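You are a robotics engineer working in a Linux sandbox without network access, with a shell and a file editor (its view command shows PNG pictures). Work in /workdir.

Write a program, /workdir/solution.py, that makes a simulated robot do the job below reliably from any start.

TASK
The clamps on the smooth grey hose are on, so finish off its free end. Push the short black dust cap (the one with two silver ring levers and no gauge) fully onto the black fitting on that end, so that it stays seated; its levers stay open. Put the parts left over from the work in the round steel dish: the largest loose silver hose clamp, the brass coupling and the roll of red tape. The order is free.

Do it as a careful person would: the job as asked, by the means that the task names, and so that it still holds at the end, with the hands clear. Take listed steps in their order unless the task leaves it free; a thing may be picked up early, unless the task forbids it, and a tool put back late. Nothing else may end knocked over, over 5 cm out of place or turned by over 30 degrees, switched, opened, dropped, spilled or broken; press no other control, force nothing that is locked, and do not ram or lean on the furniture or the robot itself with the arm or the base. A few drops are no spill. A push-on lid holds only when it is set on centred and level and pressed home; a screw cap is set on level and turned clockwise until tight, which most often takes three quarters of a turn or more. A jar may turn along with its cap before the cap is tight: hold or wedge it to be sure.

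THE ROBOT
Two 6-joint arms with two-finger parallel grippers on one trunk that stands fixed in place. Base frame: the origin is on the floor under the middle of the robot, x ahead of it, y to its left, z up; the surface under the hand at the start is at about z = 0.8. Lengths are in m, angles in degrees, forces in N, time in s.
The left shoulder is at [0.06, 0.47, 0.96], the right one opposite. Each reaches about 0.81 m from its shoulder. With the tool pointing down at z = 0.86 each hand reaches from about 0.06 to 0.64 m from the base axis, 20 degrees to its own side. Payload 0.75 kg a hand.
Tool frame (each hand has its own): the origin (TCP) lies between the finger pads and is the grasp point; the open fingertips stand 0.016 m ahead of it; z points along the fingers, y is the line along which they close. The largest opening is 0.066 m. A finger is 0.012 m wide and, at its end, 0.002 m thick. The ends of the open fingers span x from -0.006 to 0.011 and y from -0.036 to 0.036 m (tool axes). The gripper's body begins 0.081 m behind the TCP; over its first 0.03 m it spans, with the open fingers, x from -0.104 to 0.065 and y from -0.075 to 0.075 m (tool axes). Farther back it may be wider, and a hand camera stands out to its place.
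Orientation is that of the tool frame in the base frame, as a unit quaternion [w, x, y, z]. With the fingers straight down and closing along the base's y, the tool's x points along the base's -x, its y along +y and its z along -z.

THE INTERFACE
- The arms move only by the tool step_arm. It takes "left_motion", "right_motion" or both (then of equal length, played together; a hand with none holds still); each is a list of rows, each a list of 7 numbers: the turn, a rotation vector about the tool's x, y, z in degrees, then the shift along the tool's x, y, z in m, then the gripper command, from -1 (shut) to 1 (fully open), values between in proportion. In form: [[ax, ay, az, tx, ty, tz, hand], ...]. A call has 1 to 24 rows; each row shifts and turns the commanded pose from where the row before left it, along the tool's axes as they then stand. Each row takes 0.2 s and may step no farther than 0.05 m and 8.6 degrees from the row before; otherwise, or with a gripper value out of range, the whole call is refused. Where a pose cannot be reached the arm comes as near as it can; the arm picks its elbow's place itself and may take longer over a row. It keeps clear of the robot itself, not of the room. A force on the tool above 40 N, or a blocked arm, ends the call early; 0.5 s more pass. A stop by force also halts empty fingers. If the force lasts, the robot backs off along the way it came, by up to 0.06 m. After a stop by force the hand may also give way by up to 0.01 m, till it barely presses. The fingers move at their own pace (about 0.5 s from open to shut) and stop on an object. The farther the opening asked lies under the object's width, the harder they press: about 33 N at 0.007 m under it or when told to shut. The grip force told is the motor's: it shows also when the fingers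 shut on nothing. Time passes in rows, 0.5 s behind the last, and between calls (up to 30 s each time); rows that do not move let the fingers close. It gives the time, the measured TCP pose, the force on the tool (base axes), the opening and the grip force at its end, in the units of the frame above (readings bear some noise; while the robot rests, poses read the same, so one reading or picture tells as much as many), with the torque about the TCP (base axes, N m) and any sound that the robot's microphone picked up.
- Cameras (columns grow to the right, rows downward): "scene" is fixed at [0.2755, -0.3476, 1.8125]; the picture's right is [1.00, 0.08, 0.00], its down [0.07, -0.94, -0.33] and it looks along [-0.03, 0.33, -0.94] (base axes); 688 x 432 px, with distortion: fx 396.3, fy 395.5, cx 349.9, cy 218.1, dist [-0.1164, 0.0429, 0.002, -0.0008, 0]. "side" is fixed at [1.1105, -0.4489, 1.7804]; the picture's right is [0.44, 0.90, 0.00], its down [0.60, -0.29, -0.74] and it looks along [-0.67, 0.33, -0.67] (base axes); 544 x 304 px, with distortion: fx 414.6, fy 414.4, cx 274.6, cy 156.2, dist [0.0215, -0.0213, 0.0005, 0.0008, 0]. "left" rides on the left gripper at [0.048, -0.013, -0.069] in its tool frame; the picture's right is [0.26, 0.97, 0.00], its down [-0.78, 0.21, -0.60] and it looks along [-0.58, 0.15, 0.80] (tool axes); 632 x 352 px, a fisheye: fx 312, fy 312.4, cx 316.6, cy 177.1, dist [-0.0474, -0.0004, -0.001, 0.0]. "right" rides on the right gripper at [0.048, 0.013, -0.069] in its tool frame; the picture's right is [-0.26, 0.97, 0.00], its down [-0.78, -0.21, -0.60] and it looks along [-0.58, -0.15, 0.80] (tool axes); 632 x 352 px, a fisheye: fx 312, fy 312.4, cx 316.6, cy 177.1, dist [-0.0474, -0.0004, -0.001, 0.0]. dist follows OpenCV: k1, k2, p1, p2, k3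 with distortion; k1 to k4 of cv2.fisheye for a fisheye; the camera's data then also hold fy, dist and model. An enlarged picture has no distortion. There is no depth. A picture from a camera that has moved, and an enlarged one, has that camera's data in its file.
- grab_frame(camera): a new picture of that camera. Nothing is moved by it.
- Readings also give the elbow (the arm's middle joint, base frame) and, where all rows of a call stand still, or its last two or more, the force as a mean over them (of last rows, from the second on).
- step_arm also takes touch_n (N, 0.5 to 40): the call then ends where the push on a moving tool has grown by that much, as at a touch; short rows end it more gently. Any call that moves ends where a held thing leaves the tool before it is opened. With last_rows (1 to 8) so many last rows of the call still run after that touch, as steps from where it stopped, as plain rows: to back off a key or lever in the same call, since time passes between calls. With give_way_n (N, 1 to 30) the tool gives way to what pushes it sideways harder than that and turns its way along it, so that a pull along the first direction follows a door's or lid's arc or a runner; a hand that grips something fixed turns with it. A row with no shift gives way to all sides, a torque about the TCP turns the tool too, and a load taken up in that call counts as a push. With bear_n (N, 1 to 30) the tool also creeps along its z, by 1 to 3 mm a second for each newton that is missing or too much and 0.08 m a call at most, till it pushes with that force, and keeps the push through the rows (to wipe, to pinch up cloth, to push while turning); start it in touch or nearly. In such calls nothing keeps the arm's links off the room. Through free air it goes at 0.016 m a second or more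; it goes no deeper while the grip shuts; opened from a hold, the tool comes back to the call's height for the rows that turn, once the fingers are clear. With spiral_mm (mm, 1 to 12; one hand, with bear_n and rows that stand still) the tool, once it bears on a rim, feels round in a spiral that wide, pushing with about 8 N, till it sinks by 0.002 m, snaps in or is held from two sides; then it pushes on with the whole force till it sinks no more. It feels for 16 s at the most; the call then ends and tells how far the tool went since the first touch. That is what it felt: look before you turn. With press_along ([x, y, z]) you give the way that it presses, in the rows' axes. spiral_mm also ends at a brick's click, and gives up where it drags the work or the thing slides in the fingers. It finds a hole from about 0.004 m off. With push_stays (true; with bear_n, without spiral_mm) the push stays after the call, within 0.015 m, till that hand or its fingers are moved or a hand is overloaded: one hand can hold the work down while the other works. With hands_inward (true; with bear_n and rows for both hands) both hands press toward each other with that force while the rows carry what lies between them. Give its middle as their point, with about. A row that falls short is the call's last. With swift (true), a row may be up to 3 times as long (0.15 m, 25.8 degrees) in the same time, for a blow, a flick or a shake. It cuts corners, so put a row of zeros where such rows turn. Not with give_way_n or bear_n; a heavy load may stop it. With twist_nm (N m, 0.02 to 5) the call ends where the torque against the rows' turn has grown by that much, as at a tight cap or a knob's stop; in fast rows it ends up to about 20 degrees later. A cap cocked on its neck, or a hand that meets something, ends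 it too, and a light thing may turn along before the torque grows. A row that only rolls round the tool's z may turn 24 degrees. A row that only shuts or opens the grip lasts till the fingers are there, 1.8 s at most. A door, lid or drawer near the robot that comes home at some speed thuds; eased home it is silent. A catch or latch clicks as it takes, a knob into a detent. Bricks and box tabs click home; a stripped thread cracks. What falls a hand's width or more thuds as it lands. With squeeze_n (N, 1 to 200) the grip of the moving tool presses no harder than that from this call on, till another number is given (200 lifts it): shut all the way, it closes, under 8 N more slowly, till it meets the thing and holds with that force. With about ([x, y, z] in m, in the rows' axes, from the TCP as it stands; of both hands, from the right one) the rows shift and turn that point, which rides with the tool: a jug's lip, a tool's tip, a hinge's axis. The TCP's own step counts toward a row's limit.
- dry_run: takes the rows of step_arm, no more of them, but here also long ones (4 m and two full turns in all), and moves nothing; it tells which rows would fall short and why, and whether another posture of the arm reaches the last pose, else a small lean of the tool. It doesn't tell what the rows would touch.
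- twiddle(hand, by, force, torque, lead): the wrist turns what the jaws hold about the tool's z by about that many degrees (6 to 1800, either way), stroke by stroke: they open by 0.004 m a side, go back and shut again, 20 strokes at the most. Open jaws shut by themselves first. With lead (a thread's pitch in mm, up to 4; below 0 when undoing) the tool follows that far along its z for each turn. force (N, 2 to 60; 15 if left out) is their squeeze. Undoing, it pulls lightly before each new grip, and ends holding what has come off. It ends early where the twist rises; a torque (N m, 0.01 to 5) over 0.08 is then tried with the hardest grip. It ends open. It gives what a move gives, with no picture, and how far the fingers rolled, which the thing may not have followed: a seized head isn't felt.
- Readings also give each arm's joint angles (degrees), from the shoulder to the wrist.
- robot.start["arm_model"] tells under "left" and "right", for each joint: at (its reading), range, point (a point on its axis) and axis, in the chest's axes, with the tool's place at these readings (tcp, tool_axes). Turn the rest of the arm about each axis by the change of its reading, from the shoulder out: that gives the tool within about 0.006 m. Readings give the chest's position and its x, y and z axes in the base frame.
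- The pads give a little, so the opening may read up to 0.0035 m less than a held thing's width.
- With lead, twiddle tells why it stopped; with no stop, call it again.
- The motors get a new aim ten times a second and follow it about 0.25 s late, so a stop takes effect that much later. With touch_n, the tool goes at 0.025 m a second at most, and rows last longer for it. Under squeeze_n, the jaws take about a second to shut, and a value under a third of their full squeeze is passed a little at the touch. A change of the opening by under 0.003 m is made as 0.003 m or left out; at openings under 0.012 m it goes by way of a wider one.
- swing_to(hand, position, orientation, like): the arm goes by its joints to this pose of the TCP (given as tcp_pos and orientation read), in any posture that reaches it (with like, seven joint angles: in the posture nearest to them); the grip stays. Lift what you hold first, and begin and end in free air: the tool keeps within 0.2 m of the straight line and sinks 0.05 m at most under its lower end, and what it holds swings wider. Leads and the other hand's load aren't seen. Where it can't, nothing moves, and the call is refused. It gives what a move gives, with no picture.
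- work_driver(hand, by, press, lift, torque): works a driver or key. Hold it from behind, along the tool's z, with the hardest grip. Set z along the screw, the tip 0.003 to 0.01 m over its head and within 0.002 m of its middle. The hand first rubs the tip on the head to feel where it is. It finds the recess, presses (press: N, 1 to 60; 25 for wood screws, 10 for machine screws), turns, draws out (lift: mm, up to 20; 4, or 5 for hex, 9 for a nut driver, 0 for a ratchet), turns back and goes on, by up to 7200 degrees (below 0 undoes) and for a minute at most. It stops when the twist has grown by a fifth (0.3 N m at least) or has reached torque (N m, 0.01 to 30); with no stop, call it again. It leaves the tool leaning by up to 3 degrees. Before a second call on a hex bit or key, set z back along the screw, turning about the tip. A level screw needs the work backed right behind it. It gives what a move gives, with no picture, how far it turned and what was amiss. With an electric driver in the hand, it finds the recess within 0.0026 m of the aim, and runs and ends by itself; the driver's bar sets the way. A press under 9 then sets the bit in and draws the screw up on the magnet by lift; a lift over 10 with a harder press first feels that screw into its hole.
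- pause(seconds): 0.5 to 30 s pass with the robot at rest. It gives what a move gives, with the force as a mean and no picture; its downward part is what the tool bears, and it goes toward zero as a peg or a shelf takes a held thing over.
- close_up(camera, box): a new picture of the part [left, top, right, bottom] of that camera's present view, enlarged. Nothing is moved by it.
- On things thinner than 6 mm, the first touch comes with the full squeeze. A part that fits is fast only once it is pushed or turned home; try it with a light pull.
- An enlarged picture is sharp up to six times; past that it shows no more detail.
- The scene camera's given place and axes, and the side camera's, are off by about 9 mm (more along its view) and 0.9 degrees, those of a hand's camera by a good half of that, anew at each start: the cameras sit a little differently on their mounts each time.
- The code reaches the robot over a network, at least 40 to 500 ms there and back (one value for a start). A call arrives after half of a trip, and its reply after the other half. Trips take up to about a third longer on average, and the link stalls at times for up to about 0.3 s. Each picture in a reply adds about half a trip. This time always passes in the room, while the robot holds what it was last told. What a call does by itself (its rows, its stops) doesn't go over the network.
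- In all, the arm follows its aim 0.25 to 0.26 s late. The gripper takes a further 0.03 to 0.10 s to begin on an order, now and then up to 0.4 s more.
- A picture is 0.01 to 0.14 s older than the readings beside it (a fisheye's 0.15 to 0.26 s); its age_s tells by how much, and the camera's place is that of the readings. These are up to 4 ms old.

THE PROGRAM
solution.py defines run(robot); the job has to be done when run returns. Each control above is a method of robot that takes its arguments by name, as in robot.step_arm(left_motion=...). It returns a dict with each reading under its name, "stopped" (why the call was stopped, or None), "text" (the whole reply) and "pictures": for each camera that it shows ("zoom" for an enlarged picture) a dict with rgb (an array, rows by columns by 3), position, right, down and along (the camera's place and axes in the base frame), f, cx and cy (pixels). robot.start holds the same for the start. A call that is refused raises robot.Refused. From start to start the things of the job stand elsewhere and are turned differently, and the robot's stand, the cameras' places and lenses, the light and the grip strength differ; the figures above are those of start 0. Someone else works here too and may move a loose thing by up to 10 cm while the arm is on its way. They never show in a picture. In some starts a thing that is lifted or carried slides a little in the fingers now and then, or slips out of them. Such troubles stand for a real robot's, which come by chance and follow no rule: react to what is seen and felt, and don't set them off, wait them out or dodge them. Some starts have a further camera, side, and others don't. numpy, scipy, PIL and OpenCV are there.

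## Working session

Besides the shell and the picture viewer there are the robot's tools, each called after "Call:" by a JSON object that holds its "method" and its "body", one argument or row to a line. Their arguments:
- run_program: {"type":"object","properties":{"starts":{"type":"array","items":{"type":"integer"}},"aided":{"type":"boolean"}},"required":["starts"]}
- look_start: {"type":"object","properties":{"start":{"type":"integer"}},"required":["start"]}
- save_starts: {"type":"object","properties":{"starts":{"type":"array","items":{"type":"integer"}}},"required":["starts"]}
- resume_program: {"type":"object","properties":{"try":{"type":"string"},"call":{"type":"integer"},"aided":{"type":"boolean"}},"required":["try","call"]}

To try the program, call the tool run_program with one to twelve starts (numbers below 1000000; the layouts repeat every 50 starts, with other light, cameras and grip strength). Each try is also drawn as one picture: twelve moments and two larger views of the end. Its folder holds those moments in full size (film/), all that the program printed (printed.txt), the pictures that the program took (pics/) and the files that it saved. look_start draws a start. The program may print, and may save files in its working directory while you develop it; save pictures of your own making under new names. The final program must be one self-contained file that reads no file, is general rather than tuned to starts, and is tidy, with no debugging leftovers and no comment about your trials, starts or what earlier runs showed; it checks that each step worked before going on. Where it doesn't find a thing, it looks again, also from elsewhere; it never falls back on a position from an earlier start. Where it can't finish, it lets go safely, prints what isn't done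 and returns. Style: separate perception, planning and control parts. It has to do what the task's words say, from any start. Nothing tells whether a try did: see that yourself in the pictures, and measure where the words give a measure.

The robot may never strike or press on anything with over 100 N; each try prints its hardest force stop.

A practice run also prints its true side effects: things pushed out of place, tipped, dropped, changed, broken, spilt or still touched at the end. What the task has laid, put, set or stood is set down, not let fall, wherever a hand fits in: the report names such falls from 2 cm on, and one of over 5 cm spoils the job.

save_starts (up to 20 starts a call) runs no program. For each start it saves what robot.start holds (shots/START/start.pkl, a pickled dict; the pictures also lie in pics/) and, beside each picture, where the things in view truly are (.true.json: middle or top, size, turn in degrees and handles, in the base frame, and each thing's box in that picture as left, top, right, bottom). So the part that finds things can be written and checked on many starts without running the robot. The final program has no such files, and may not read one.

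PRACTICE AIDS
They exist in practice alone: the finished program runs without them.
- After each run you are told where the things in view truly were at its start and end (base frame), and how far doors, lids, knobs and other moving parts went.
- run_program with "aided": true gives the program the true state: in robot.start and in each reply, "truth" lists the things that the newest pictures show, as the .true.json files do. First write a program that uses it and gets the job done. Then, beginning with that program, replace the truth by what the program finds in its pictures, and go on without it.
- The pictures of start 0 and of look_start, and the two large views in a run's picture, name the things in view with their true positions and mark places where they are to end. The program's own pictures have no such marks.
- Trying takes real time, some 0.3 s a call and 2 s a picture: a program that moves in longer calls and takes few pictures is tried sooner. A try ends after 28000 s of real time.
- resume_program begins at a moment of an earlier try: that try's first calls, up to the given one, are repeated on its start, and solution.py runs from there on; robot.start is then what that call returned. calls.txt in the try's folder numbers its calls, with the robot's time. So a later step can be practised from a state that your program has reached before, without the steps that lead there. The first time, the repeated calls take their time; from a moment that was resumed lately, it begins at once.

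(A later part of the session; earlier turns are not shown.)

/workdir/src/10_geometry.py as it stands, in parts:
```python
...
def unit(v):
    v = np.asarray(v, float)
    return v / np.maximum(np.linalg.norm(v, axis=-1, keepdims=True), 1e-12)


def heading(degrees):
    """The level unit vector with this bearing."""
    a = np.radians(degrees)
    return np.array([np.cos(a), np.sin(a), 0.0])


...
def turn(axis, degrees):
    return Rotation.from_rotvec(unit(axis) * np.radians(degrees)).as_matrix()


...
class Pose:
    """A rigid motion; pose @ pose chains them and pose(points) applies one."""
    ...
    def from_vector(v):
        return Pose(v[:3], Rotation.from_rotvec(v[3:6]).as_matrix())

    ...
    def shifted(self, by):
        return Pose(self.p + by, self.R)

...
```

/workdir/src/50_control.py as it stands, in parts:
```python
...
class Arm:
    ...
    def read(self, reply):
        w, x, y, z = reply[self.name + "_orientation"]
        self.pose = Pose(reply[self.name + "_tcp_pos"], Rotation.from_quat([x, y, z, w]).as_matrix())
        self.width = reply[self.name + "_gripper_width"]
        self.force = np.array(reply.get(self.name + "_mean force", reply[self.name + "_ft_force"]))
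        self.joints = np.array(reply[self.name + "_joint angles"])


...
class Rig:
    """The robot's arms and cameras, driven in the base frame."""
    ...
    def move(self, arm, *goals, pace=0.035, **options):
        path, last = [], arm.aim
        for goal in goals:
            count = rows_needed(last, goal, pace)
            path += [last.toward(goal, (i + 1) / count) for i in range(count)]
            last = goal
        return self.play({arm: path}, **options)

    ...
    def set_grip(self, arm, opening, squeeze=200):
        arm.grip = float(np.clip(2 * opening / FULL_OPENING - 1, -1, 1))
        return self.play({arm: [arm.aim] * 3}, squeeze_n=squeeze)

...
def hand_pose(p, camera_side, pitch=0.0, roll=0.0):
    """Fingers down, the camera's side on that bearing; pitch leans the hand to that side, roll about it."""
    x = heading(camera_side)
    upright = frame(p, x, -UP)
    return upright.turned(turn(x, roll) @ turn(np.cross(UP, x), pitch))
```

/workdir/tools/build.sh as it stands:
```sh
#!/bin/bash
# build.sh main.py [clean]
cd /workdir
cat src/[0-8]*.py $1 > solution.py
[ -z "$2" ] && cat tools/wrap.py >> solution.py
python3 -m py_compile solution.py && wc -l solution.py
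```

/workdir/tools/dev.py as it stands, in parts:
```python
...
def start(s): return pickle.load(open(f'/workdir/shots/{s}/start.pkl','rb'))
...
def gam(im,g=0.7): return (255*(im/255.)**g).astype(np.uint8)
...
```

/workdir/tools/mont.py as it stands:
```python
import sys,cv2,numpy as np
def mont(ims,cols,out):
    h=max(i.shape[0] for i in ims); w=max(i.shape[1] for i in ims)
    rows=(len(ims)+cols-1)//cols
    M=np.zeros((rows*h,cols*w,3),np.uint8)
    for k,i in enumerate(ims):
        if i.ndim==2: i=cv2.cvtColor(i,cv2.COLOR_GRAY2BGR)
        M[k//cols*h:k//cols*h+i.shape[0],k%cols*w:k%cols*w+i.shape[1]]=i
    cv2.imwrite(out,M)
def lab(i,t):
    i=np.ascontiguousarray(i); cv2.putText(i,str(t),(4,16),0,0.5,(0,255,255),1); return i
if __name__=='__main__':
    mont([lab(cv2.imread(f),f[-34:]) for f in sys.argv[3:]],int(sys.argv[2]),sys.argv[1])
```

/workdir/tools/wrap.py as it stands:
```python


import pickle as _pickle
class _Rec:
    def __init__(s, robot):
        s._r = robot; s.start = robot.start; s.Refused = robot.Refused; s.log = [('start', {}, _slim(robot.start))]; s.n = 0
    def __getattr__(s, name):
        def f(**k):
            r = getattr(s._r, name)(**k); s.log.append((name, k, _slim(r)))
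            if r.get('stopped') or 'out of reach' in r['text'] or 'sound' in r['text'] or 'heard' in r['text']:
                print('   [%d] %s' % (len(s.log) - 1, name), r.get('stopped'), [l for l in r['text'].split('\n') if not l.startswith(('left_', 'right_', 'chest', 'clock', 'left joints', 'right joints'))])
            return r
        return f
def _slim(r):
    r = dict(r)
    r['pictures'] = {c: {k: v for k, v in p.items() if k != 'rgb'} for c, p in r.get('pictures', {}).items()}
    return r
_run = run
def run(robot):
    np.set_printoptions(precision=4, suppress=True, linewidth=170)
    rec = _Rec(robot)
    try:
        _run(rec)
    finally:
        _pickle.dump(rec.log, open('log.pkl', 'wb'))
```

View /workdir/v/a.png

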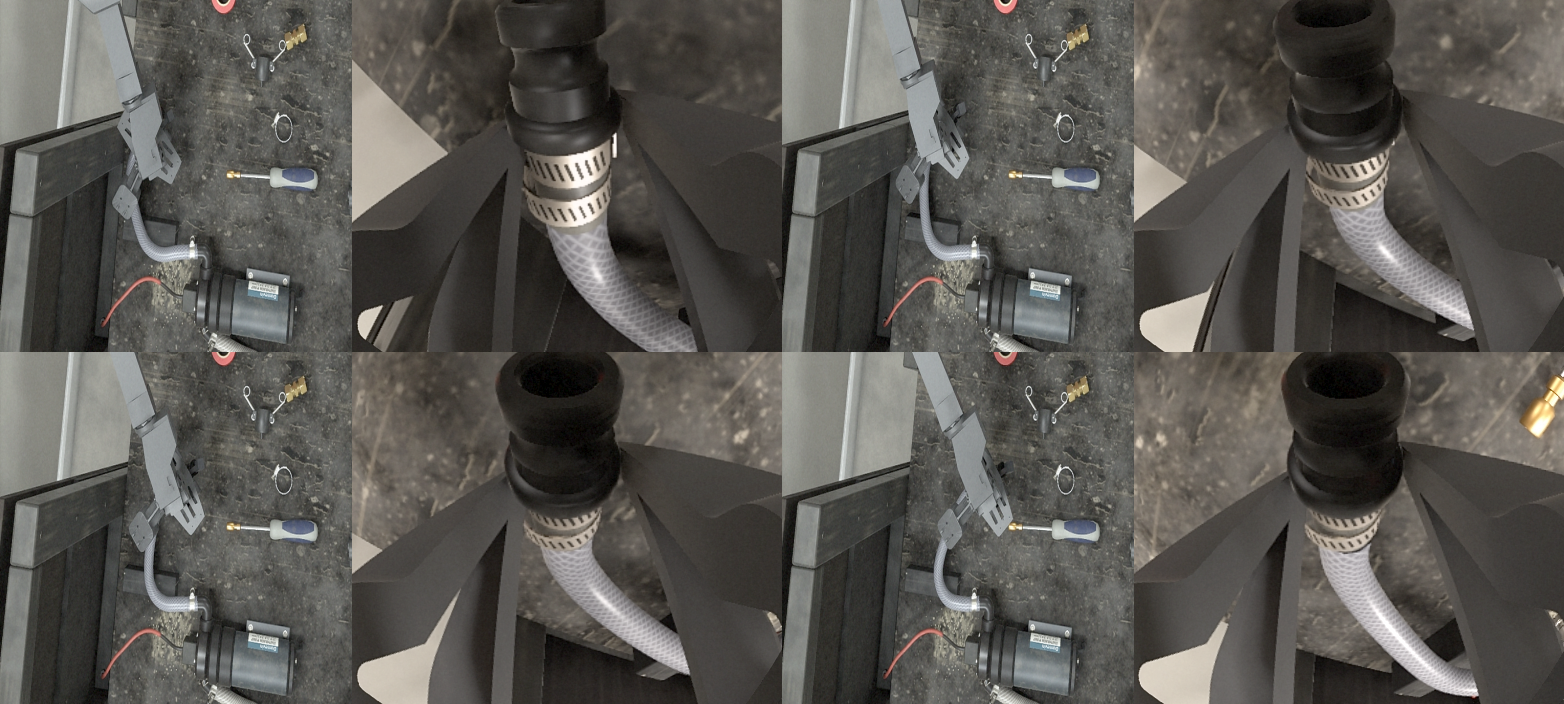

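```bash
cd /workdir; cat > tools/kin.py <<'E'
class Kin:
    def __init__(s,m):
        s.at=np.array(m['at']); s.pt=np.array(m['point'])+[0,0,0.96]; s.ax=np.array(m['axis']); s.t=Pose(np.array(m['tcp'])+[0,0,0.96],Rotation.from_matrix(np.array(m['tool_axes']).T).as_matrix()); s.ids=[0,1,3,4,5,6]
    def fk(s,q):
        T=Pose(); A=[];P=[]
        for i in s.ids:
            A.append(T.R@unit(s.ax[i])); P.append(T(s.pt[i]))
            R=turn(s.ax[i],q[i]-s.at[i]); T=T@Pose(s.pt[i]-R@s.pt[i],R)
        T=T@s.t
        J=np.array([np.r_[np.cross(a,T.p-p),a] for a,p in zip(A,P)]).T
        return T,J
    def ik(s,G,q):
        q=np.array(q,float)
        for _ in range(20):
            T,J=s.fk(q); e=np.r_[G.p-T.p,Rotation.from_matrix(G.R@T.R.T).as_rotvec()]
            q[s.ids]+=np.degrees(np.linalg.solve(J.T@J+1e-6*np.eye(6),J.T@e))
        return q
def rpose(r,h):
    w,x,y,z=r[h+'_orientation']; return Pose(r[h+'_tcp_pos'],Rotation.from_quat([x,y,z,w]).as_matrix())
def joint_trace(run,h,a=0,b=10**6,pr=True):
    L=pickle.load(open(run+'/log.pkl','rb')); K=Kin(L[0][2]['arm_model'][h]); aim=rpose(L[0][2],h); out=[]
    for i,(n,k,r) in enumerate(L):
        if 'clock' not in r: continue
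        for row in k.get(h+'_motion',[]): aim=aim@Pose.from_vector(np.r_[row[3:6],np.radians(row[:3])])
        P=rpose(r,h)
        if r['stopped'] or 'out of reach' in r['text']: aim=P
        if (h+'_motion') not in k or not a<=i<=b: continue
        q=K.ik(P,r[h+'_joint angles']); qa=K.ik(aim,q); T,J=K.fk(q); tau=J.T@np.r_[r[h+'_ft_force'],r[h+'_torque']]
        out.append((q[K.ids],(qa-q)[K.ids],-tau))
        if pr: print(i,len(k[h+'_motion']),' '.join('%7.2f'%x for x in q[K.ids]),'|',' '.join('%5.2f'%x for x in (qa-q)[K.ids]),'|',' '.join('%5.2f'%x for x in -tau))
    return np.array(out)
E
cat > /tmp/a.py <<'E'
exec(open('/workdir/tools/dev.py').read()); exec(open('/workdir/tools/kin.py').read())
joint_trace('runs/006_start7','left'); print(); joint_trace('runs/006_start7','right')
E
python3 /tmp/a.py
```

```text
1 10   42.73    6.52  105.92   26.80   28.15  -36.79 | -0.13 -1.10  0.53  0.73 -0.95 -0.64 |  0.41 -1.01  4.18 -0.24  2.18  0.05
3 7   58.12   43.48   54.35    2.10   37.21   -3.09 |  0.13  1.05 -1.05 -0.06  0.04  0.18 | -0.42 -2.39 -6.36 -0.06 -4.13 -0.02
4 1   58.16   43.73   53.87    1.89   37.49   -2.93 |  0.09  0.80 -0.57  0.15 -0.24  0.02 |  1.30 -2.09 -6.41  0.22 -4.22 -0.04
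5 1   58.16   43.73   53.87    1.89   37.49   -2.93 |  0.09  0.80 -0.57  0.15 -0.24  0.02 | -0.18 -1.59 -6.18 -0.05 -4.23 -0.03
6 1   58.16   43.73   53.87    1.89   37.49   -2.93 |  0.09  0.80 -0.57  0.15 -0.24  0.02 |  0.49 -1.54 -6.08  0.09 -4.14 -0.00
7 1   58.16   43.73   53.87    1.89   37.49   -2.93 |  0.09  0.80 -0.57  0.15 -0.24  0.02 | -0.03 -2.02 -6.36 -0.04 -4.21 -0.04
8 5   58.16   43.72   53.85    1.89   37.51   -2.93 |  0.09  0.81 -0.56  0.15 -0.26  0.02 |  0.18 -2.21 -6.46 -0.00 -4.23 -0.06
9 5   58.16   43.72   53.85    1.89   37.51   -2.93 |  0.09  0.81 -0.56  0.15 -0.26  0.02 |  0.80 -1.90 -6.25  0.13 -4.17 -0.04
10 1   58.12   43.86   53.44    2.00   37.64   -3.02 |  0.13  0.61 -0.33  0.03 -0.16  0.12 | -0.04 -2.36 -6.47  0.01 -4.24 -0.03
11 1   58.12   43.80   53.42    1.99   37.73   -3.01 |  0.13  0.62 -0.49  0.03  0.00  0.13 | -0.27 -1.51 -5.86 -0.01 -4.01  0.01
12 1   58.12   43.87   52.97    1.90   38.25   -2.95 |  0.13  0.50 -0.24  0.10 -0.27  0.08 |  0.30 -2.21 -6.23  0.09 -4.12  0.00
13 1   58.10   43.88   52.78    2.07   38.37   -3.05 |  0.15  0.44 -0.25 -0.07 -0.15  0.19 | -0.11 -2.23 -6.29 -0.01 -4.16 -0.02
14 1   58.10   43.88   52.78    2.07   38.37   -3.05 |  0.15  0.39 -0.44 -0.08  0.09  0.21 |  0.58 -1.34 -3.38  0.13 -2.14 -0.01
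15 1   58.10   43.88   52.78    2.07   38.37   -3.05 |  0.15  0.44 -0.25 -0.07 -0.15  0.19 |  0.18 -0.10 -1.93  0.02 -1.49 -0.02
16 1   58.10   43.88   52.78    2.07   38.37   -3.05 |  0.15  0.49 -0.05 -0.06 -0.40  0.18 | -0.11 -0.75 -3.89 -0.04 -2.99 -0.04
17 1   58.12   43.91   52.71    1.97   38.32   -2.98 |  0.13  0.51  0.21  0.05 -0.59  0.10 | -0.11  1.38 -0.99 -0.02 -1.43  0.02
18 1   58.12   43.91   52.72    1.94   38.02   -2.92 |  0.13  0.56  0.39  0.09 -0.53  0.02 |  0.55  2.97  1.71  0.10  0.26  0.01
19 1   58.14   44.08   52.74    1.93   37.83   -2.91 |  0.11  0.45  0.56  0.11 -0.58 -0.00 |  0.41  3.01  1.36  0.07 -0.05  0.03
20 1   58.13   44.14   52.76    1.94   37.75   -2.92 |  0.12  0.45  0.72  0.11 -0.74 -0.01 |  0.17  3.88  3.49  0.07  1.40  0.04
21 1   58.13   44.18   52.91    1.94   37.55   -2.93 |  0.12  0.47  0.74  0.12 -0.78 -0.01 | -0.53  3.31  2.89 -0.07  1.08  0.04
22 1   58.13   44.18   52.91    1.94   37.55   -2.93 | -0.04  0.37  0.92  0.30 -0.86 -0.27 | -0.21  3.73  3.29 -0.01  1.28  0.05
23 1   58.06   44.22   53.05    2.27   37.49   -3.46 | -0.12  0.24  0.95  0.16 -0.87  0.00 |  0.09  4.74  4.03  0.03  1.57  0.04
24 1   57.89   44.07   53.74    2.54   37.08   -3.73 | -0.10  0.30  0.43  0.07 -0.53  0.02 | -0.97  3.85  3.90 -0.16  1.71  0.03
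25 1   57.78   44.06   53.75    2.68   37.09   -3.91 | -0.14  0.23  0.59  0.13 -0.61 -0.06 | -0.45  2.81  3.04 -0.01  1.34  0.08
26 1   57.66   44.07   54.10    2.76   36.87   -4.10 | -0.17  0.13  0.40  0.23 -0.46 -0.14 | -0.22  4.00  4.42 -0.05  2.09  0.02
27 1   57.56   44.12   54.12    3.17   36.88   -4.53 |  0.08  0.16  0.21 -0.37 -0.39  0.56 | -0.27  2.50  2.72 -0.09  1.22 -0.01
28 1   57.63   44.19   53.94    2.67   37.09   -4.01 |  0.16  0.18  0.23 -0.06 -0.54  0.29 |  0.98  2.30  2.57  0.12  1.18 -0.01
29 1   57.68   44.20   53.92    2.61   37.10   -3.92 |  0.26  0.26  0.08 -0.18 -0.48  0.47 |  0.63 -0.23 -2.26  0.05 -1.69 -0.04
30 1   57.88   44.13   54.03    2.38   37.05   -3.60 |  0.22  0.42 -0.20 -0.14 -0.36  0.41 |  0.31 -0.98 -4.32  0.01 -2.99 -0.06
31 1   57.98   44.10   54.09    2.12   36.90   -3.25 |  0.27  0.55 -0.44 -0.06 -0.13  0.31 |  0.85 -2.12 -6.28  0.20 -4.18  0.03
32 1   58.10   44.35   53.63    1.97   37.11   -3.04 |  0.30  0.39 -0.14 -0.09 -0.27  0.36 |  0.17 -2.60 -6.68  0.05 -4.30 -0.01
33 1   58.30   44.62   53.14    1.89   37.27   -2.79 |  0.26  0.22  0.16 -0.19 -0.34  0.36 |  0.93 -2.08 -6.40  0.16 -4.26 -0.02
34 10   42.90    8.35   82.28    0.17   89.72   12.36 |  0.05 -1.22  0.71 -0.16  0.21  0.54 | -0.08  0.48  5.42  0.03  4.07  0.04

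2 4   25.88   -4.55  107.59    0.13   77.96   55.35 | -0.12 -1.22  0.62 -0.09 -0.39  0.36 | -0.07  0.50  4.69  0.03  2.47  0.02
35 3   25.68   -4.73  107.87    0.14   77.70   55.40 |  0.08 -1.04  0.34 -0.10 -0.13  0.31 | -0.09 -0.44  2.36 -0.06  1.85 -0.02
36 6   23.13   32.85   75.21   -8.50   83.94   54.80 | -0.25  0.45 -0.15 -0.50 -0.13 -0.03 |  0.47 -1.47 -5.43 -0.32 -3.34 -0.00
37 3   22.28   34.20   79.80   -8.89   77.51   54.72 | -0.13  0.47  0.77 -0.45 -0.61  0.49 | -0.32  2.74  2.39  0.03  0.24 -0.01
41 4   21.84   35.57   83.57   -9.36   72.36   55.33 | -0.26  0.69  0.32 -0.34 -0.39  0.21 | -0.59  2.59  2.27 -0.10  0.25  0.04
45 3   21.80   35.58   83.71   -9.26   72.16   55.52 | -0.21  0.68  0.17 -0.43 -0.18  0.02 | -0.74  4.16  3.89 -0.07  0.71 -0.01
49 4   21.79   34.44   82.50   -9.31   77.04   54.36 | -0.20 -1.81 -0.61 -0.13  0.48  0.21 | -0.18 -4.06 -1.95 -0.27  0.80  0.01
53 5   23.26   27.60   90.02   -0.03   64.76   59.48 |  0.60 -1.81  0.18  0.07 -0.72 -0.68 |  1.10 -1.21  4.37  0.44  3.27 -0.16
57 5   28.79   27.85   84.99   -0.21   68.17   71.02 |  0.89  0.33 -0.94  0.26 -0.38 -1.41 |  2.75 -3.07 -7.97  0.67 -4.49 -0.44
61 4   32.52   31.16   79.41   -0.28   70.48   77.49 |  1.53  0.15 -0.74  0.33 -0.45 -1.51 |  4.19 -3.84 -8.92  1.22 -5.12 -0.58
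65 3   35.32   32.86   76.35   -0.69   71.71   80.93 |  2.23  0.28 -0.87  0.74 -0.33 -1.44 |  6.10 -4.18 -8.83  1.88 -5.01 -0.56
69 11   29.11   32.10   86.95    0.00   60.47   71.37 |  0.57  1.01  0.58  0.05 -1.11 -1.77 |  1.42  5.84  3.58  0.34 -0.33 -0.48
73 3   28.71   32.09   86.92   -0.23   60.94   72.57 | -0.00 -0.00  0.00 -0.00  0.00  0.00 |  0.30  0.15 -0.36 -0.00 -0.59 -0.06
77 6   29.63   27.62   83.21   -0.22   70.60   73.09 | -0.92 -1.64 -2.42  0.00  2.58 -0.57 | -0.53 -4.14 -2.66 -0.21  0.16 -0.01
```

```bash
cd /workdir; cat > exp/e3.py <<'E'
def run(robot):
    rig=Rig(robot); L,R=rig.left,rig.right
    T={t['name']:t for t in robot.start['truth']}
    cap=np.array(T['dust cap']['centre']); ad=cap+[0.109,-0.261,-0.001]
    def show(t):
        r=robot.grab_frame(camera='right'); T={t['name']:t for t in r['truth']}; a=T.get('cam adapter',{}); s=T.get('rear clamp screw',{}); h=T.get('outlet hose',{})
        print(t,'tcp',R.pose.p,'err',(R.pose.p-R.aim.p)*1000,'F',R.force,rig.reply['right_torque'],R.width,a.get('centre'),a.get('yaw'),a.get('tilt'),s.get('axis'),h.get('corners',[0])[0])
    rig.move(R,hand_pose([0.40,-0.30,1.0],150))
    a=heading(138); P=hand_pose(ad-0.014*a+[0,0,-0.002],150,0,15)
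    if P.R[1,2]>0: sg=-1
    else: sg=1
    P=hand_pose(P.p+[0,-0.003,0],150,0,15*sg); print('sg',sg)
    rig.set_grip(R,0.055)
    rig.move(R,P@Pose([0,0,-0.07])); rig.move(R,P@Pose([0,0,-0.03]),pace=0.015)
    rig.move(R,P,pace=0.008); show('down')
    rig.set_grip(R,0); show('shut')
    rig.move(R,P.shifted([0,0,0.05]),pace=0.01); show('lift')
    for d,yaw,pitch,roll in [([-0.01,0.06,0.045],135,0,15),([-0.03,0.12,0.04],125,0,15),([-0.03,0.12,0.04],110,0,15),([-0.05,0.16,0.04],120,0,15),([-0.05,0.16,0.04],120,0,30),([-0.05,0.16,0.04],120,-20,30),([-0.05,0.16,0.04],120,-20,15),([-0.05,0.16,0.09],120,-20,15),([-0.07,0.18,0.09],120,-20,15),([-0.0,0.18,0.09],95,-20,15),([-0.02,0.08,0.06],130,0,15),([0,0.01,0.05],145,0,15),([0,0.005,0.0],145,0,15)]:
        rig.move(R,hand_pose(P.p+d,yaw,pitch,roll*sg),pace=0.012); show(str((d,yaw,pitch,roll)))
    rig.set_grip(R,0.05); rig.move(R,R.aim@Pose([0,0,-0.08]),pace=0.015); show('up')
E
tools/build.sh exp/e3.py
```

```text
308 solution.py
```

Call:
{"method": "run_program", "body": {
  "starts": [7],
  "aided": true
}}

```text
start 7: the program ran to its end; ended at 37 s after 39 calls; force stops 0; side effects: none; picture: runs/007_start7/film.png
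truly, at the start (base frame, m): wide hose clamp middle [0.449, -0.012, 0.805], turned -118.0 degrees; steel parts dish middle [0.395, 0.239, 0.821], turned 64.0 degrees; cam adapter middle [0.478, -0.331, 0.817], turned -132.0 degrees; brass coupling middle [0.306, 0.005, 0.814], turned 116.0 degrees; insulating tape middle [0.257, -0.182, 0.809], turned 2.0 degrees; dust cap second cam lever middle [0.341, -0.105, 0.818], turned to 125.0 degrees (shut 0.0, open 125.0); dust cap first cam lever middle [0.341, -0.036, 0.818], turned to 125.0 degrees (shut 0.0, open 125.0); dust cap middle [0.37, -0.07, 0.818], turned 90.0 degrees; wide clamp screw middle [0.45, -0.035, 0.805], turned to -0.0 degrees (shut 0.0, open 720.0); rear clamp screw middle [0.484, -0.359, 0.827], turned to 0.0 degrees (shut 0.0, open 1980.0); nut driver middle [0.528, -0.028, 0.816], turned 94.0 degrees; gauge coupler first cam lever middle [0.509, 0.191, 0.818], turned to 0.0 degrees (shut 0.0, open 125.0); test valve lever middle [0.516, 0.265, 0.845], turned to 0.0 degrees (shut 0.0, open 90.0); gauge coupler middle [0.532, 0.24, 0.827], turned -177.0 degrees; gauge coupler second cam lever middle [0.56, 0.193, 0.818], turned to 0.0 degrees (shut 0.0, open 125.0); outlet hose middle [0.608, -0.318, 0.847]
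truly, at the end (base frame, m): wide hose clamp middle [0.449, -0.012, 0.805], turned -118.0 degrees; steel parts dish middle [0.395, 0.239, 0.821], turned 64.0 degrees; cam adapter middle [0.476, -0.327, 0.817], turned -133.0 degrees; brass coupling middle [0.306, 0.005, 0.814], turned 116.0 degrees; insulating tape middle [0.257, -0.182, 0.809], turned 2.0 degrees; rear clamp screw middle [0.482, -0.356, 0.827], turned to 0.0 degrees (shut 0.0, open 1980.0); outlet hose middle [0.607, -0.317, 0.847]; timber offcut middle [0.64, -0.314, 0.818], turned 90.0 degrees; dust cap first cam lever middle [0.341, -0.036, 0.818], turned to 125.0 degrees (shut 0.0, open 125.0); pump wire middle [0.741, -0.332, 0.824]; dust cap middle [0.37, -0.07, 0.818], turned 90.0 degrees; dust cap second cam lever middle [0.341, -0.105, 0.818], turned to 125.0 degrees (shut 0.0, open 125.0); nut driver middle [0.528, -0.028, 0.816], turned 94.0 degrees; gauge coupler first cam lever middle [0.509, 0.191, 0.818], turned to 0.0 degrees (shut 0.0, open 125.0); test valve lever middle [0.516, 0.265, 0.845], turned to 0.0 degrees (shut 0.0, open 90.0); gauge coupler middle [0.532, 0.24, 0.827], turned -177.0 degrees
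truly, parts that move: dust cap second cam lever turns from 0 (shut) to 125 (open) degrees: 125 at the start, 125 to 125 on the way, 125 at the end; dust cap first cam lever turns from 0 (shut) to 125 (open) degrees: 125 at the start, 125 to 125 on the way, 125 at the end; wide clamp screw turns from 0 (shut) to 720 (open) degrees: -0 at the start, -0 to -0 on the way, -0 at the end; rear clamp screw turns from 0 (shut) to 1980 (open) degrees: 0 at the start, 0 to 0 on the way, 0 at the end; gauge coupler first cam lever turns from 0 (shut) to 125 (open) degrees: 0 at the start, 0 to 0 on the way, 0 at the end; test valve lever turns from 0 (shut) to 90 (open) degrees: 0 at the start, 0 to 0 on the way, 0 at the end; gauge coupler second cam lever turns from 0 (shut) to 125 (open) degrees: 0 at the start, 0 to 0 on the way, 0 at the end; pump inlet clamp screw turns from 0 (shut) to 720 (open) degrees: 630 at the start, 630 to 630 on the way, 630 at the end
0.26, 0.27] 0.0357 [0.461, -0.214, 0.854] -162.0 84 [-0.14, 0.07, -0.99] [0.476, -0.246, 0.852]
([-0.05, 0.16, 0.04], 120, 0, 15) tcp [ 0.4532 -0.2046  0.8573] err [ 13.796  -21.2322   2.3   ] F [-10.7 -22.   -0.6] [0.35, -0.36, -0.51] 0.0329 [0.446, -0.187, 0.853] -155.0 84 [-0.15, 0.05, -0.99] [0.467, -0.218, 0.852]
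([-0.05, 0.16, 0.04], 120, 0, 30) tcp [ 0.4537 -0.2016  0.858 ] err [ 14.296  -18.2322   3.    ] F [-14.3 -23.3   0.2] [-0.19, -0.73, -0.29] 0.0329 [0.446, -0.184, 0.853] -157.0 87 [-0.35, -0.08, -0.93] [0.465, -0.215, 0.852]
([-0.05, 0.16, 0.04], 120, -20, 30) tcp [ 0.4529 -0.2026  0.8457] err [ 13.496  -19.2322  -9.3   ] F [32.5  3.7 -1. ] [-0.63, -0.18, -0.1] 0.0325 [0.446, -0.187, 0.842] -153.0 80 [-0.37, 0.03, -0.93] [0.466, -0.218, 0.838]
([-0.05, 0.16, 0.04], 120, -20, 15) tcp [ 0.4521 -0.2009  0.8437] err [ 12.696  -17.5322 -11.3   ] F [26.7  1.9 -2.3] [-0.16, 0.09, -0.4] 0.0325 [0.445, -0.186, 0.841] -152.0 79 [-0.16, 0.14, -0.98] [0.466, -0.216, 0.837]
([-0.05, 0.16, 0.09], 120, -20, 15) tcp [ 0.45   -0.2019  0.8843] err [ 10.596  -18.5322 -20.7   ] F [  6.1  -7.9 -11.2] [0.14, -0.41, -0.5] 0.0322 [0.443, -0.187, 0.882] -153.0 78 [-0.22, 0.14, -0.97] [0.464, -0.217, 0.877]
([-0.07, 0.18, 0.09], 120, -20, 15) tcp [ 0.4418 -0.1918  0.8877] err [ 22.396  -28.4322 -17.3   ] F [35.7 -0.6 -4.6] [-0.19, 0.39, -0.08] 0.0316 [0.435, -0.179, 0.885] -151.0 81 [-0.23, 0.06, -0.97] [0.466, -0.233, 0.878]
([-0.0, 0.18, 0.09], 95, -20, 15) tcp [ 0.4918 -0.1773  0.901 ] err [  2.396  -13.9322  -4.    ] F [-23.9 -17.8  -3.8] [-0.27, 0.22, -0.3] 0.0301 [0.49, -0.165, 0.899] -173.0 80 [-0.22, 0.16, -0.96] [0.508, -0.249, 0.886]
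([-0.02, 0.08, 0.06], 130, 0, 15) tcp [ 0.4684 -0.2731  0.8594] err [ -1.004   -9.7322 -15.6   ] F [17.2  4.6 -3.5] [-0.01, 0.25, -1.15] 0.0301 [0.46, -0.263, 0.858] -142.0 88 [-0.29, -0.18, -0.94] [0.486, -0.288, 0.858]
([0, 0.01, 0.05], 145, 0, 15) tcp [ 0.4854 -0.3397  0.8493] err [ -4.004   -6.3322 -15.7   ] F [17.1  3.  -4.1] [0.06, 0.23, -1.01] 0.0301 [0.475, -0.332, 0.849] -125.0 86 [-0.26, -0.24, -0.93] [0.507, -0.349, 0.848]
([0, 0.005, 0.0], 145, 0, 15) tcp [ 0.491  -0.3434  0.8229] err [ 1.596  -5.0322  7.9   ] F [ 2.1 -1.8 14.3] [0.22, 0.05, -0.89] 0.0301 [0.48, -0.336, 0.822] -125.0 89 [-0.18, -0.22, -0.96] [0.513, -0.351, 0.824]
up tcp [ 0.4974 -0.3231  0.8746] err [ -3.8802  -1.6931 -17.6741] F [-0.6 -1.9 -7.4] [0.13, -0.38, 0.06] 0.0502 [0.476, -0.327, 0.817] -133.0 87 [0.12, 0.21, -0.97] [0.505, -0.348, 0.819]
```

```bash
cd /workdir; head -7 runs/007_start7/printed.txt; python3 - <<'E'
exec(open('/workdir/tools/dev.py').read());exec(open('/workdir/tools/kin.py').read())
joint_trace('runs/007_start7','right',7,36)
r=sorted(glob.glob('runs/007_start7/pics/*right.png'))[1:]
mont([gam(cv2.imread(r[i]))[:260,130:500] for i in [1,4,6,8,11,12]],3,'v/a.png')
E
```

```text
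sg 1
down tcp [ 0.4918 -0.3388  0.823 ] err [2.396  4.5678 8.    ] F [ 4.8  4.  10. ] [0.0, 0.4, 0.01] 0.0546 [0.478, -0.331, 0.817] -132.0 87 [0.12, 0.21, -0.97] [0.507, -0.351, 0.819]
shut tcp [ 0.4922 -0.3396  0.8224] err [2.796  3.7678 7.4   ] F [6.93 3.49 9.22] [0.2, 0.13, -0.17] 0.0409 [0.48, -0.326, 0.819] -134.0 87 [0.05, 0.14, -0.99] [0.508, -0.347, 0.82]
lift tcp [ 0.4836 -0.3456  0.8475] err [ -5.804   -2.2322 -17.5   ] F [-3.3 -2.8 -9.8] [0.26, -0.4, -0.15] 0.0363 [0.469, -0.332, 0.842] -130.0 86 [-0.09, 0.0, -1.0] [0.499, -0.351, 0.842]
([-0.01, 0.06, 0.045], 135, 0, 15) tcp [ 0.4784 -0.2892  0.8602] err [-1.004  -5.8322  0.2   ] F [-19.9 -12.7  -1.2] [0.07, -0.38, -0.21] 0.036 [0.468, -0.271, 0.856] -148.0 80 [-0.17, 0.1, -0.98] [0.49, -0.299, 0.852]
([-0.03, 0.12, 0.04], 125, 0, 15) tcp [ 0.4653 -0.2368  0.8585] err [  5.896  -13.4322   3.5   ] F [-14.3 -16.2  -1. ] [-0.05, -0.44, -0.04] 0.036 [0.458, -0.217, 0.853] -158.0 81 [-0.12, 0.13, -0.98] [0.475, -0.248, 0.85]
([-0.03, 0.12, 0.04], 110, 0, 15) tcp [ 0.4657 -0.2327  0.8584] err [ 6.296  -9.3322  3.4   ] F [-0.1 -7.9  1.2] [-0.3, 0.26, 0.27] 0.0357 [0.461, -0.214, 0.854] -162.0 84 [-0.14, 0.07, -0.99] [0.476, -0.246, 0.852]
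7 3   20.68   36.63   83.11   -9.29   71.26   54.74 | -0.05  0.70  0.53 -0.67 -0.24  0.09 | -0.13  5.01  5.28  0.09  1.64 -0.11
9 5   20.53   34.74   81.74   -9.42   77.80   54.25 |  0.10 -1.98 -0.51 -0.20  0.09 -0.65 |  0.93 -4.31 -3.02 -0.22  0.14 -0.19
11 6   25.50   36.83   75.01   -4.87   82.87   72.94 |  0.57  0.32 -0.62  0.07 -0.16 -0.70 |  1.93 -2.51 -7.03  0.42 -4.12 -0.26
13 6   30.69   39.28   70.75   -1.80   84.57   87.24 |  1.32  0.93 -0.95  1.07  0.40 -0.10 |  3.27 -2.20 -5.97  1.51 -3.58 -0.12
15 2   29.71   39.77   69.86    1.48   84.93   98.82 |  0.82  0.26  0.28  1.30 -0.35  1.06 |  2.91 -0.22 -1.27  1.57 -1.21  0.22
17 4   33.95   40.75   68.26    0.20   85.53   97.67 |  2.42  0.68 -0.71  1.50  0.40 -1.67 |  6.32 -1.96 -5.81  2.20 -3.57 -0.47
19 2   33.95   53.91   46.72    0.87  108.04   97.65 |  1.89  1.09 -1.10  2.27  1.18 -1.60 |  5.63 -1.94 -5.20  2.67 -3.88 -0.52
21 3   27.15   54.40   50.29   17.74  105.16   95.61 |  1.85 -1.39  1.25  2.51 -0.34 -1.18 |  7.34  2.90  7.04  2.32  5.19 -0.43
23 2   27.04   42.87   69.33   18.03   84.55   88.56 |  1.88 -1.85  1.35  1.85 -0.51 -1.87 |  6.84  1.63  6.62  1.48  4.88 -0.44
25 5   26.99   40.00   66.65   18.09   90.67   90.14 |  1.93 -2.42  0.28  1.68  0.15 -1.00 |  5.22 -4.69 -1.66  2.41  1.57 -0.34
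27 3   28.57   38.35   68.65   18.03   88.75   91.94 |  3.38 -2.31  1.02  2.52 -0.07 -0.46 | 10.24 -0.34  6.89  3.01  5.86 -0.20
29 6   25.54   42.37   58.82   23.03   86.78  112.49 |  1.11  0.05 -0.68  1.13 -0.70 -1.31 |  0.99 -4.00 -8.37  1.88 -5.81 -0.42
31 9   26.96   38.49   72.60   -2.74   86.39   82.72 |  1.14 -2.17  0.22 -0.28 -0.84 -4.03 |  2.66 -0.06  4.20  0.25  3.25 -1.05
33 7   20.52   36.35   78.60   -7.87   80.89   61.70 |  0.77 -2.43  0.59 -0.49 -1.30 -3.02 |  1.96 -0.13  4.32  0.17  3.18 -0.90
35 5   19.95   37.54   81.53   -8.39   73.92   61.57 |  0.80  0.55  0.68 -0.36 -1.52 -2.28 |  1.93  6.63  3.61  0.20 -0.48 -0.81
```

View /workdir/v/a.png

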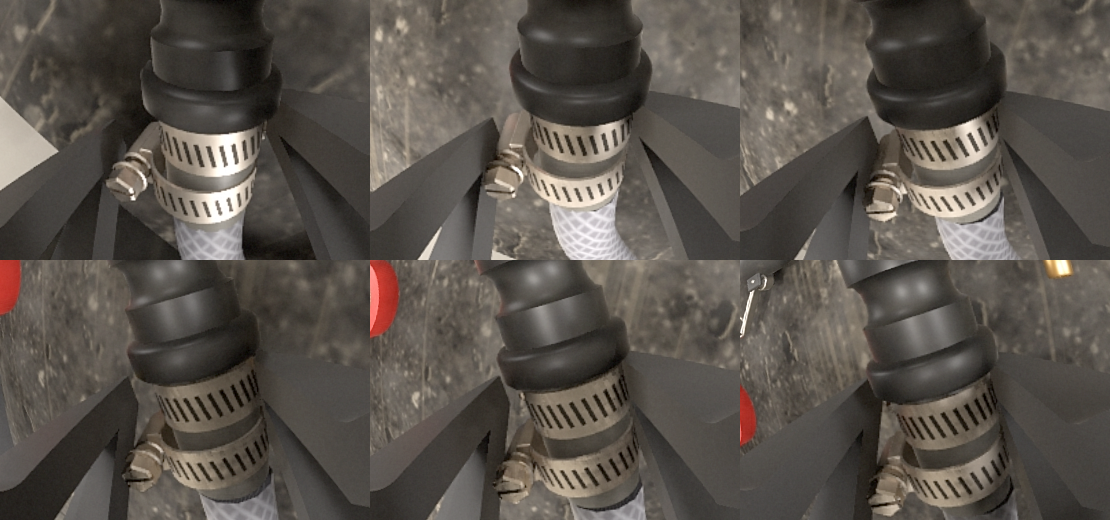

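```bash
cd /workdir; python3 - <<'E'
exec(open('/workdir/tools/dev.py').read())
d='runs/005_start3/pics/'
def c(n,x0,y0,w,h,k):
    return cv2.resize(gam(cv2.imread(d+n+'_zoom.png'),0.55)[y0:y0+h,x0:x0+w],None,fx=k,fy=k,interpolation=cv2.INTER_CUBIC)
mont([c('061',200,0,400,420,1.6),c('077',40,150,400,350,1.6),c('092',130,60,400,320,1.6),c('130',60,180,400,270,1.6),c('139',50,180,400,290,1.6),c('114',170,110,300,350,1.8)],3,'v/a.png')
E
```

```text
(no output)
```

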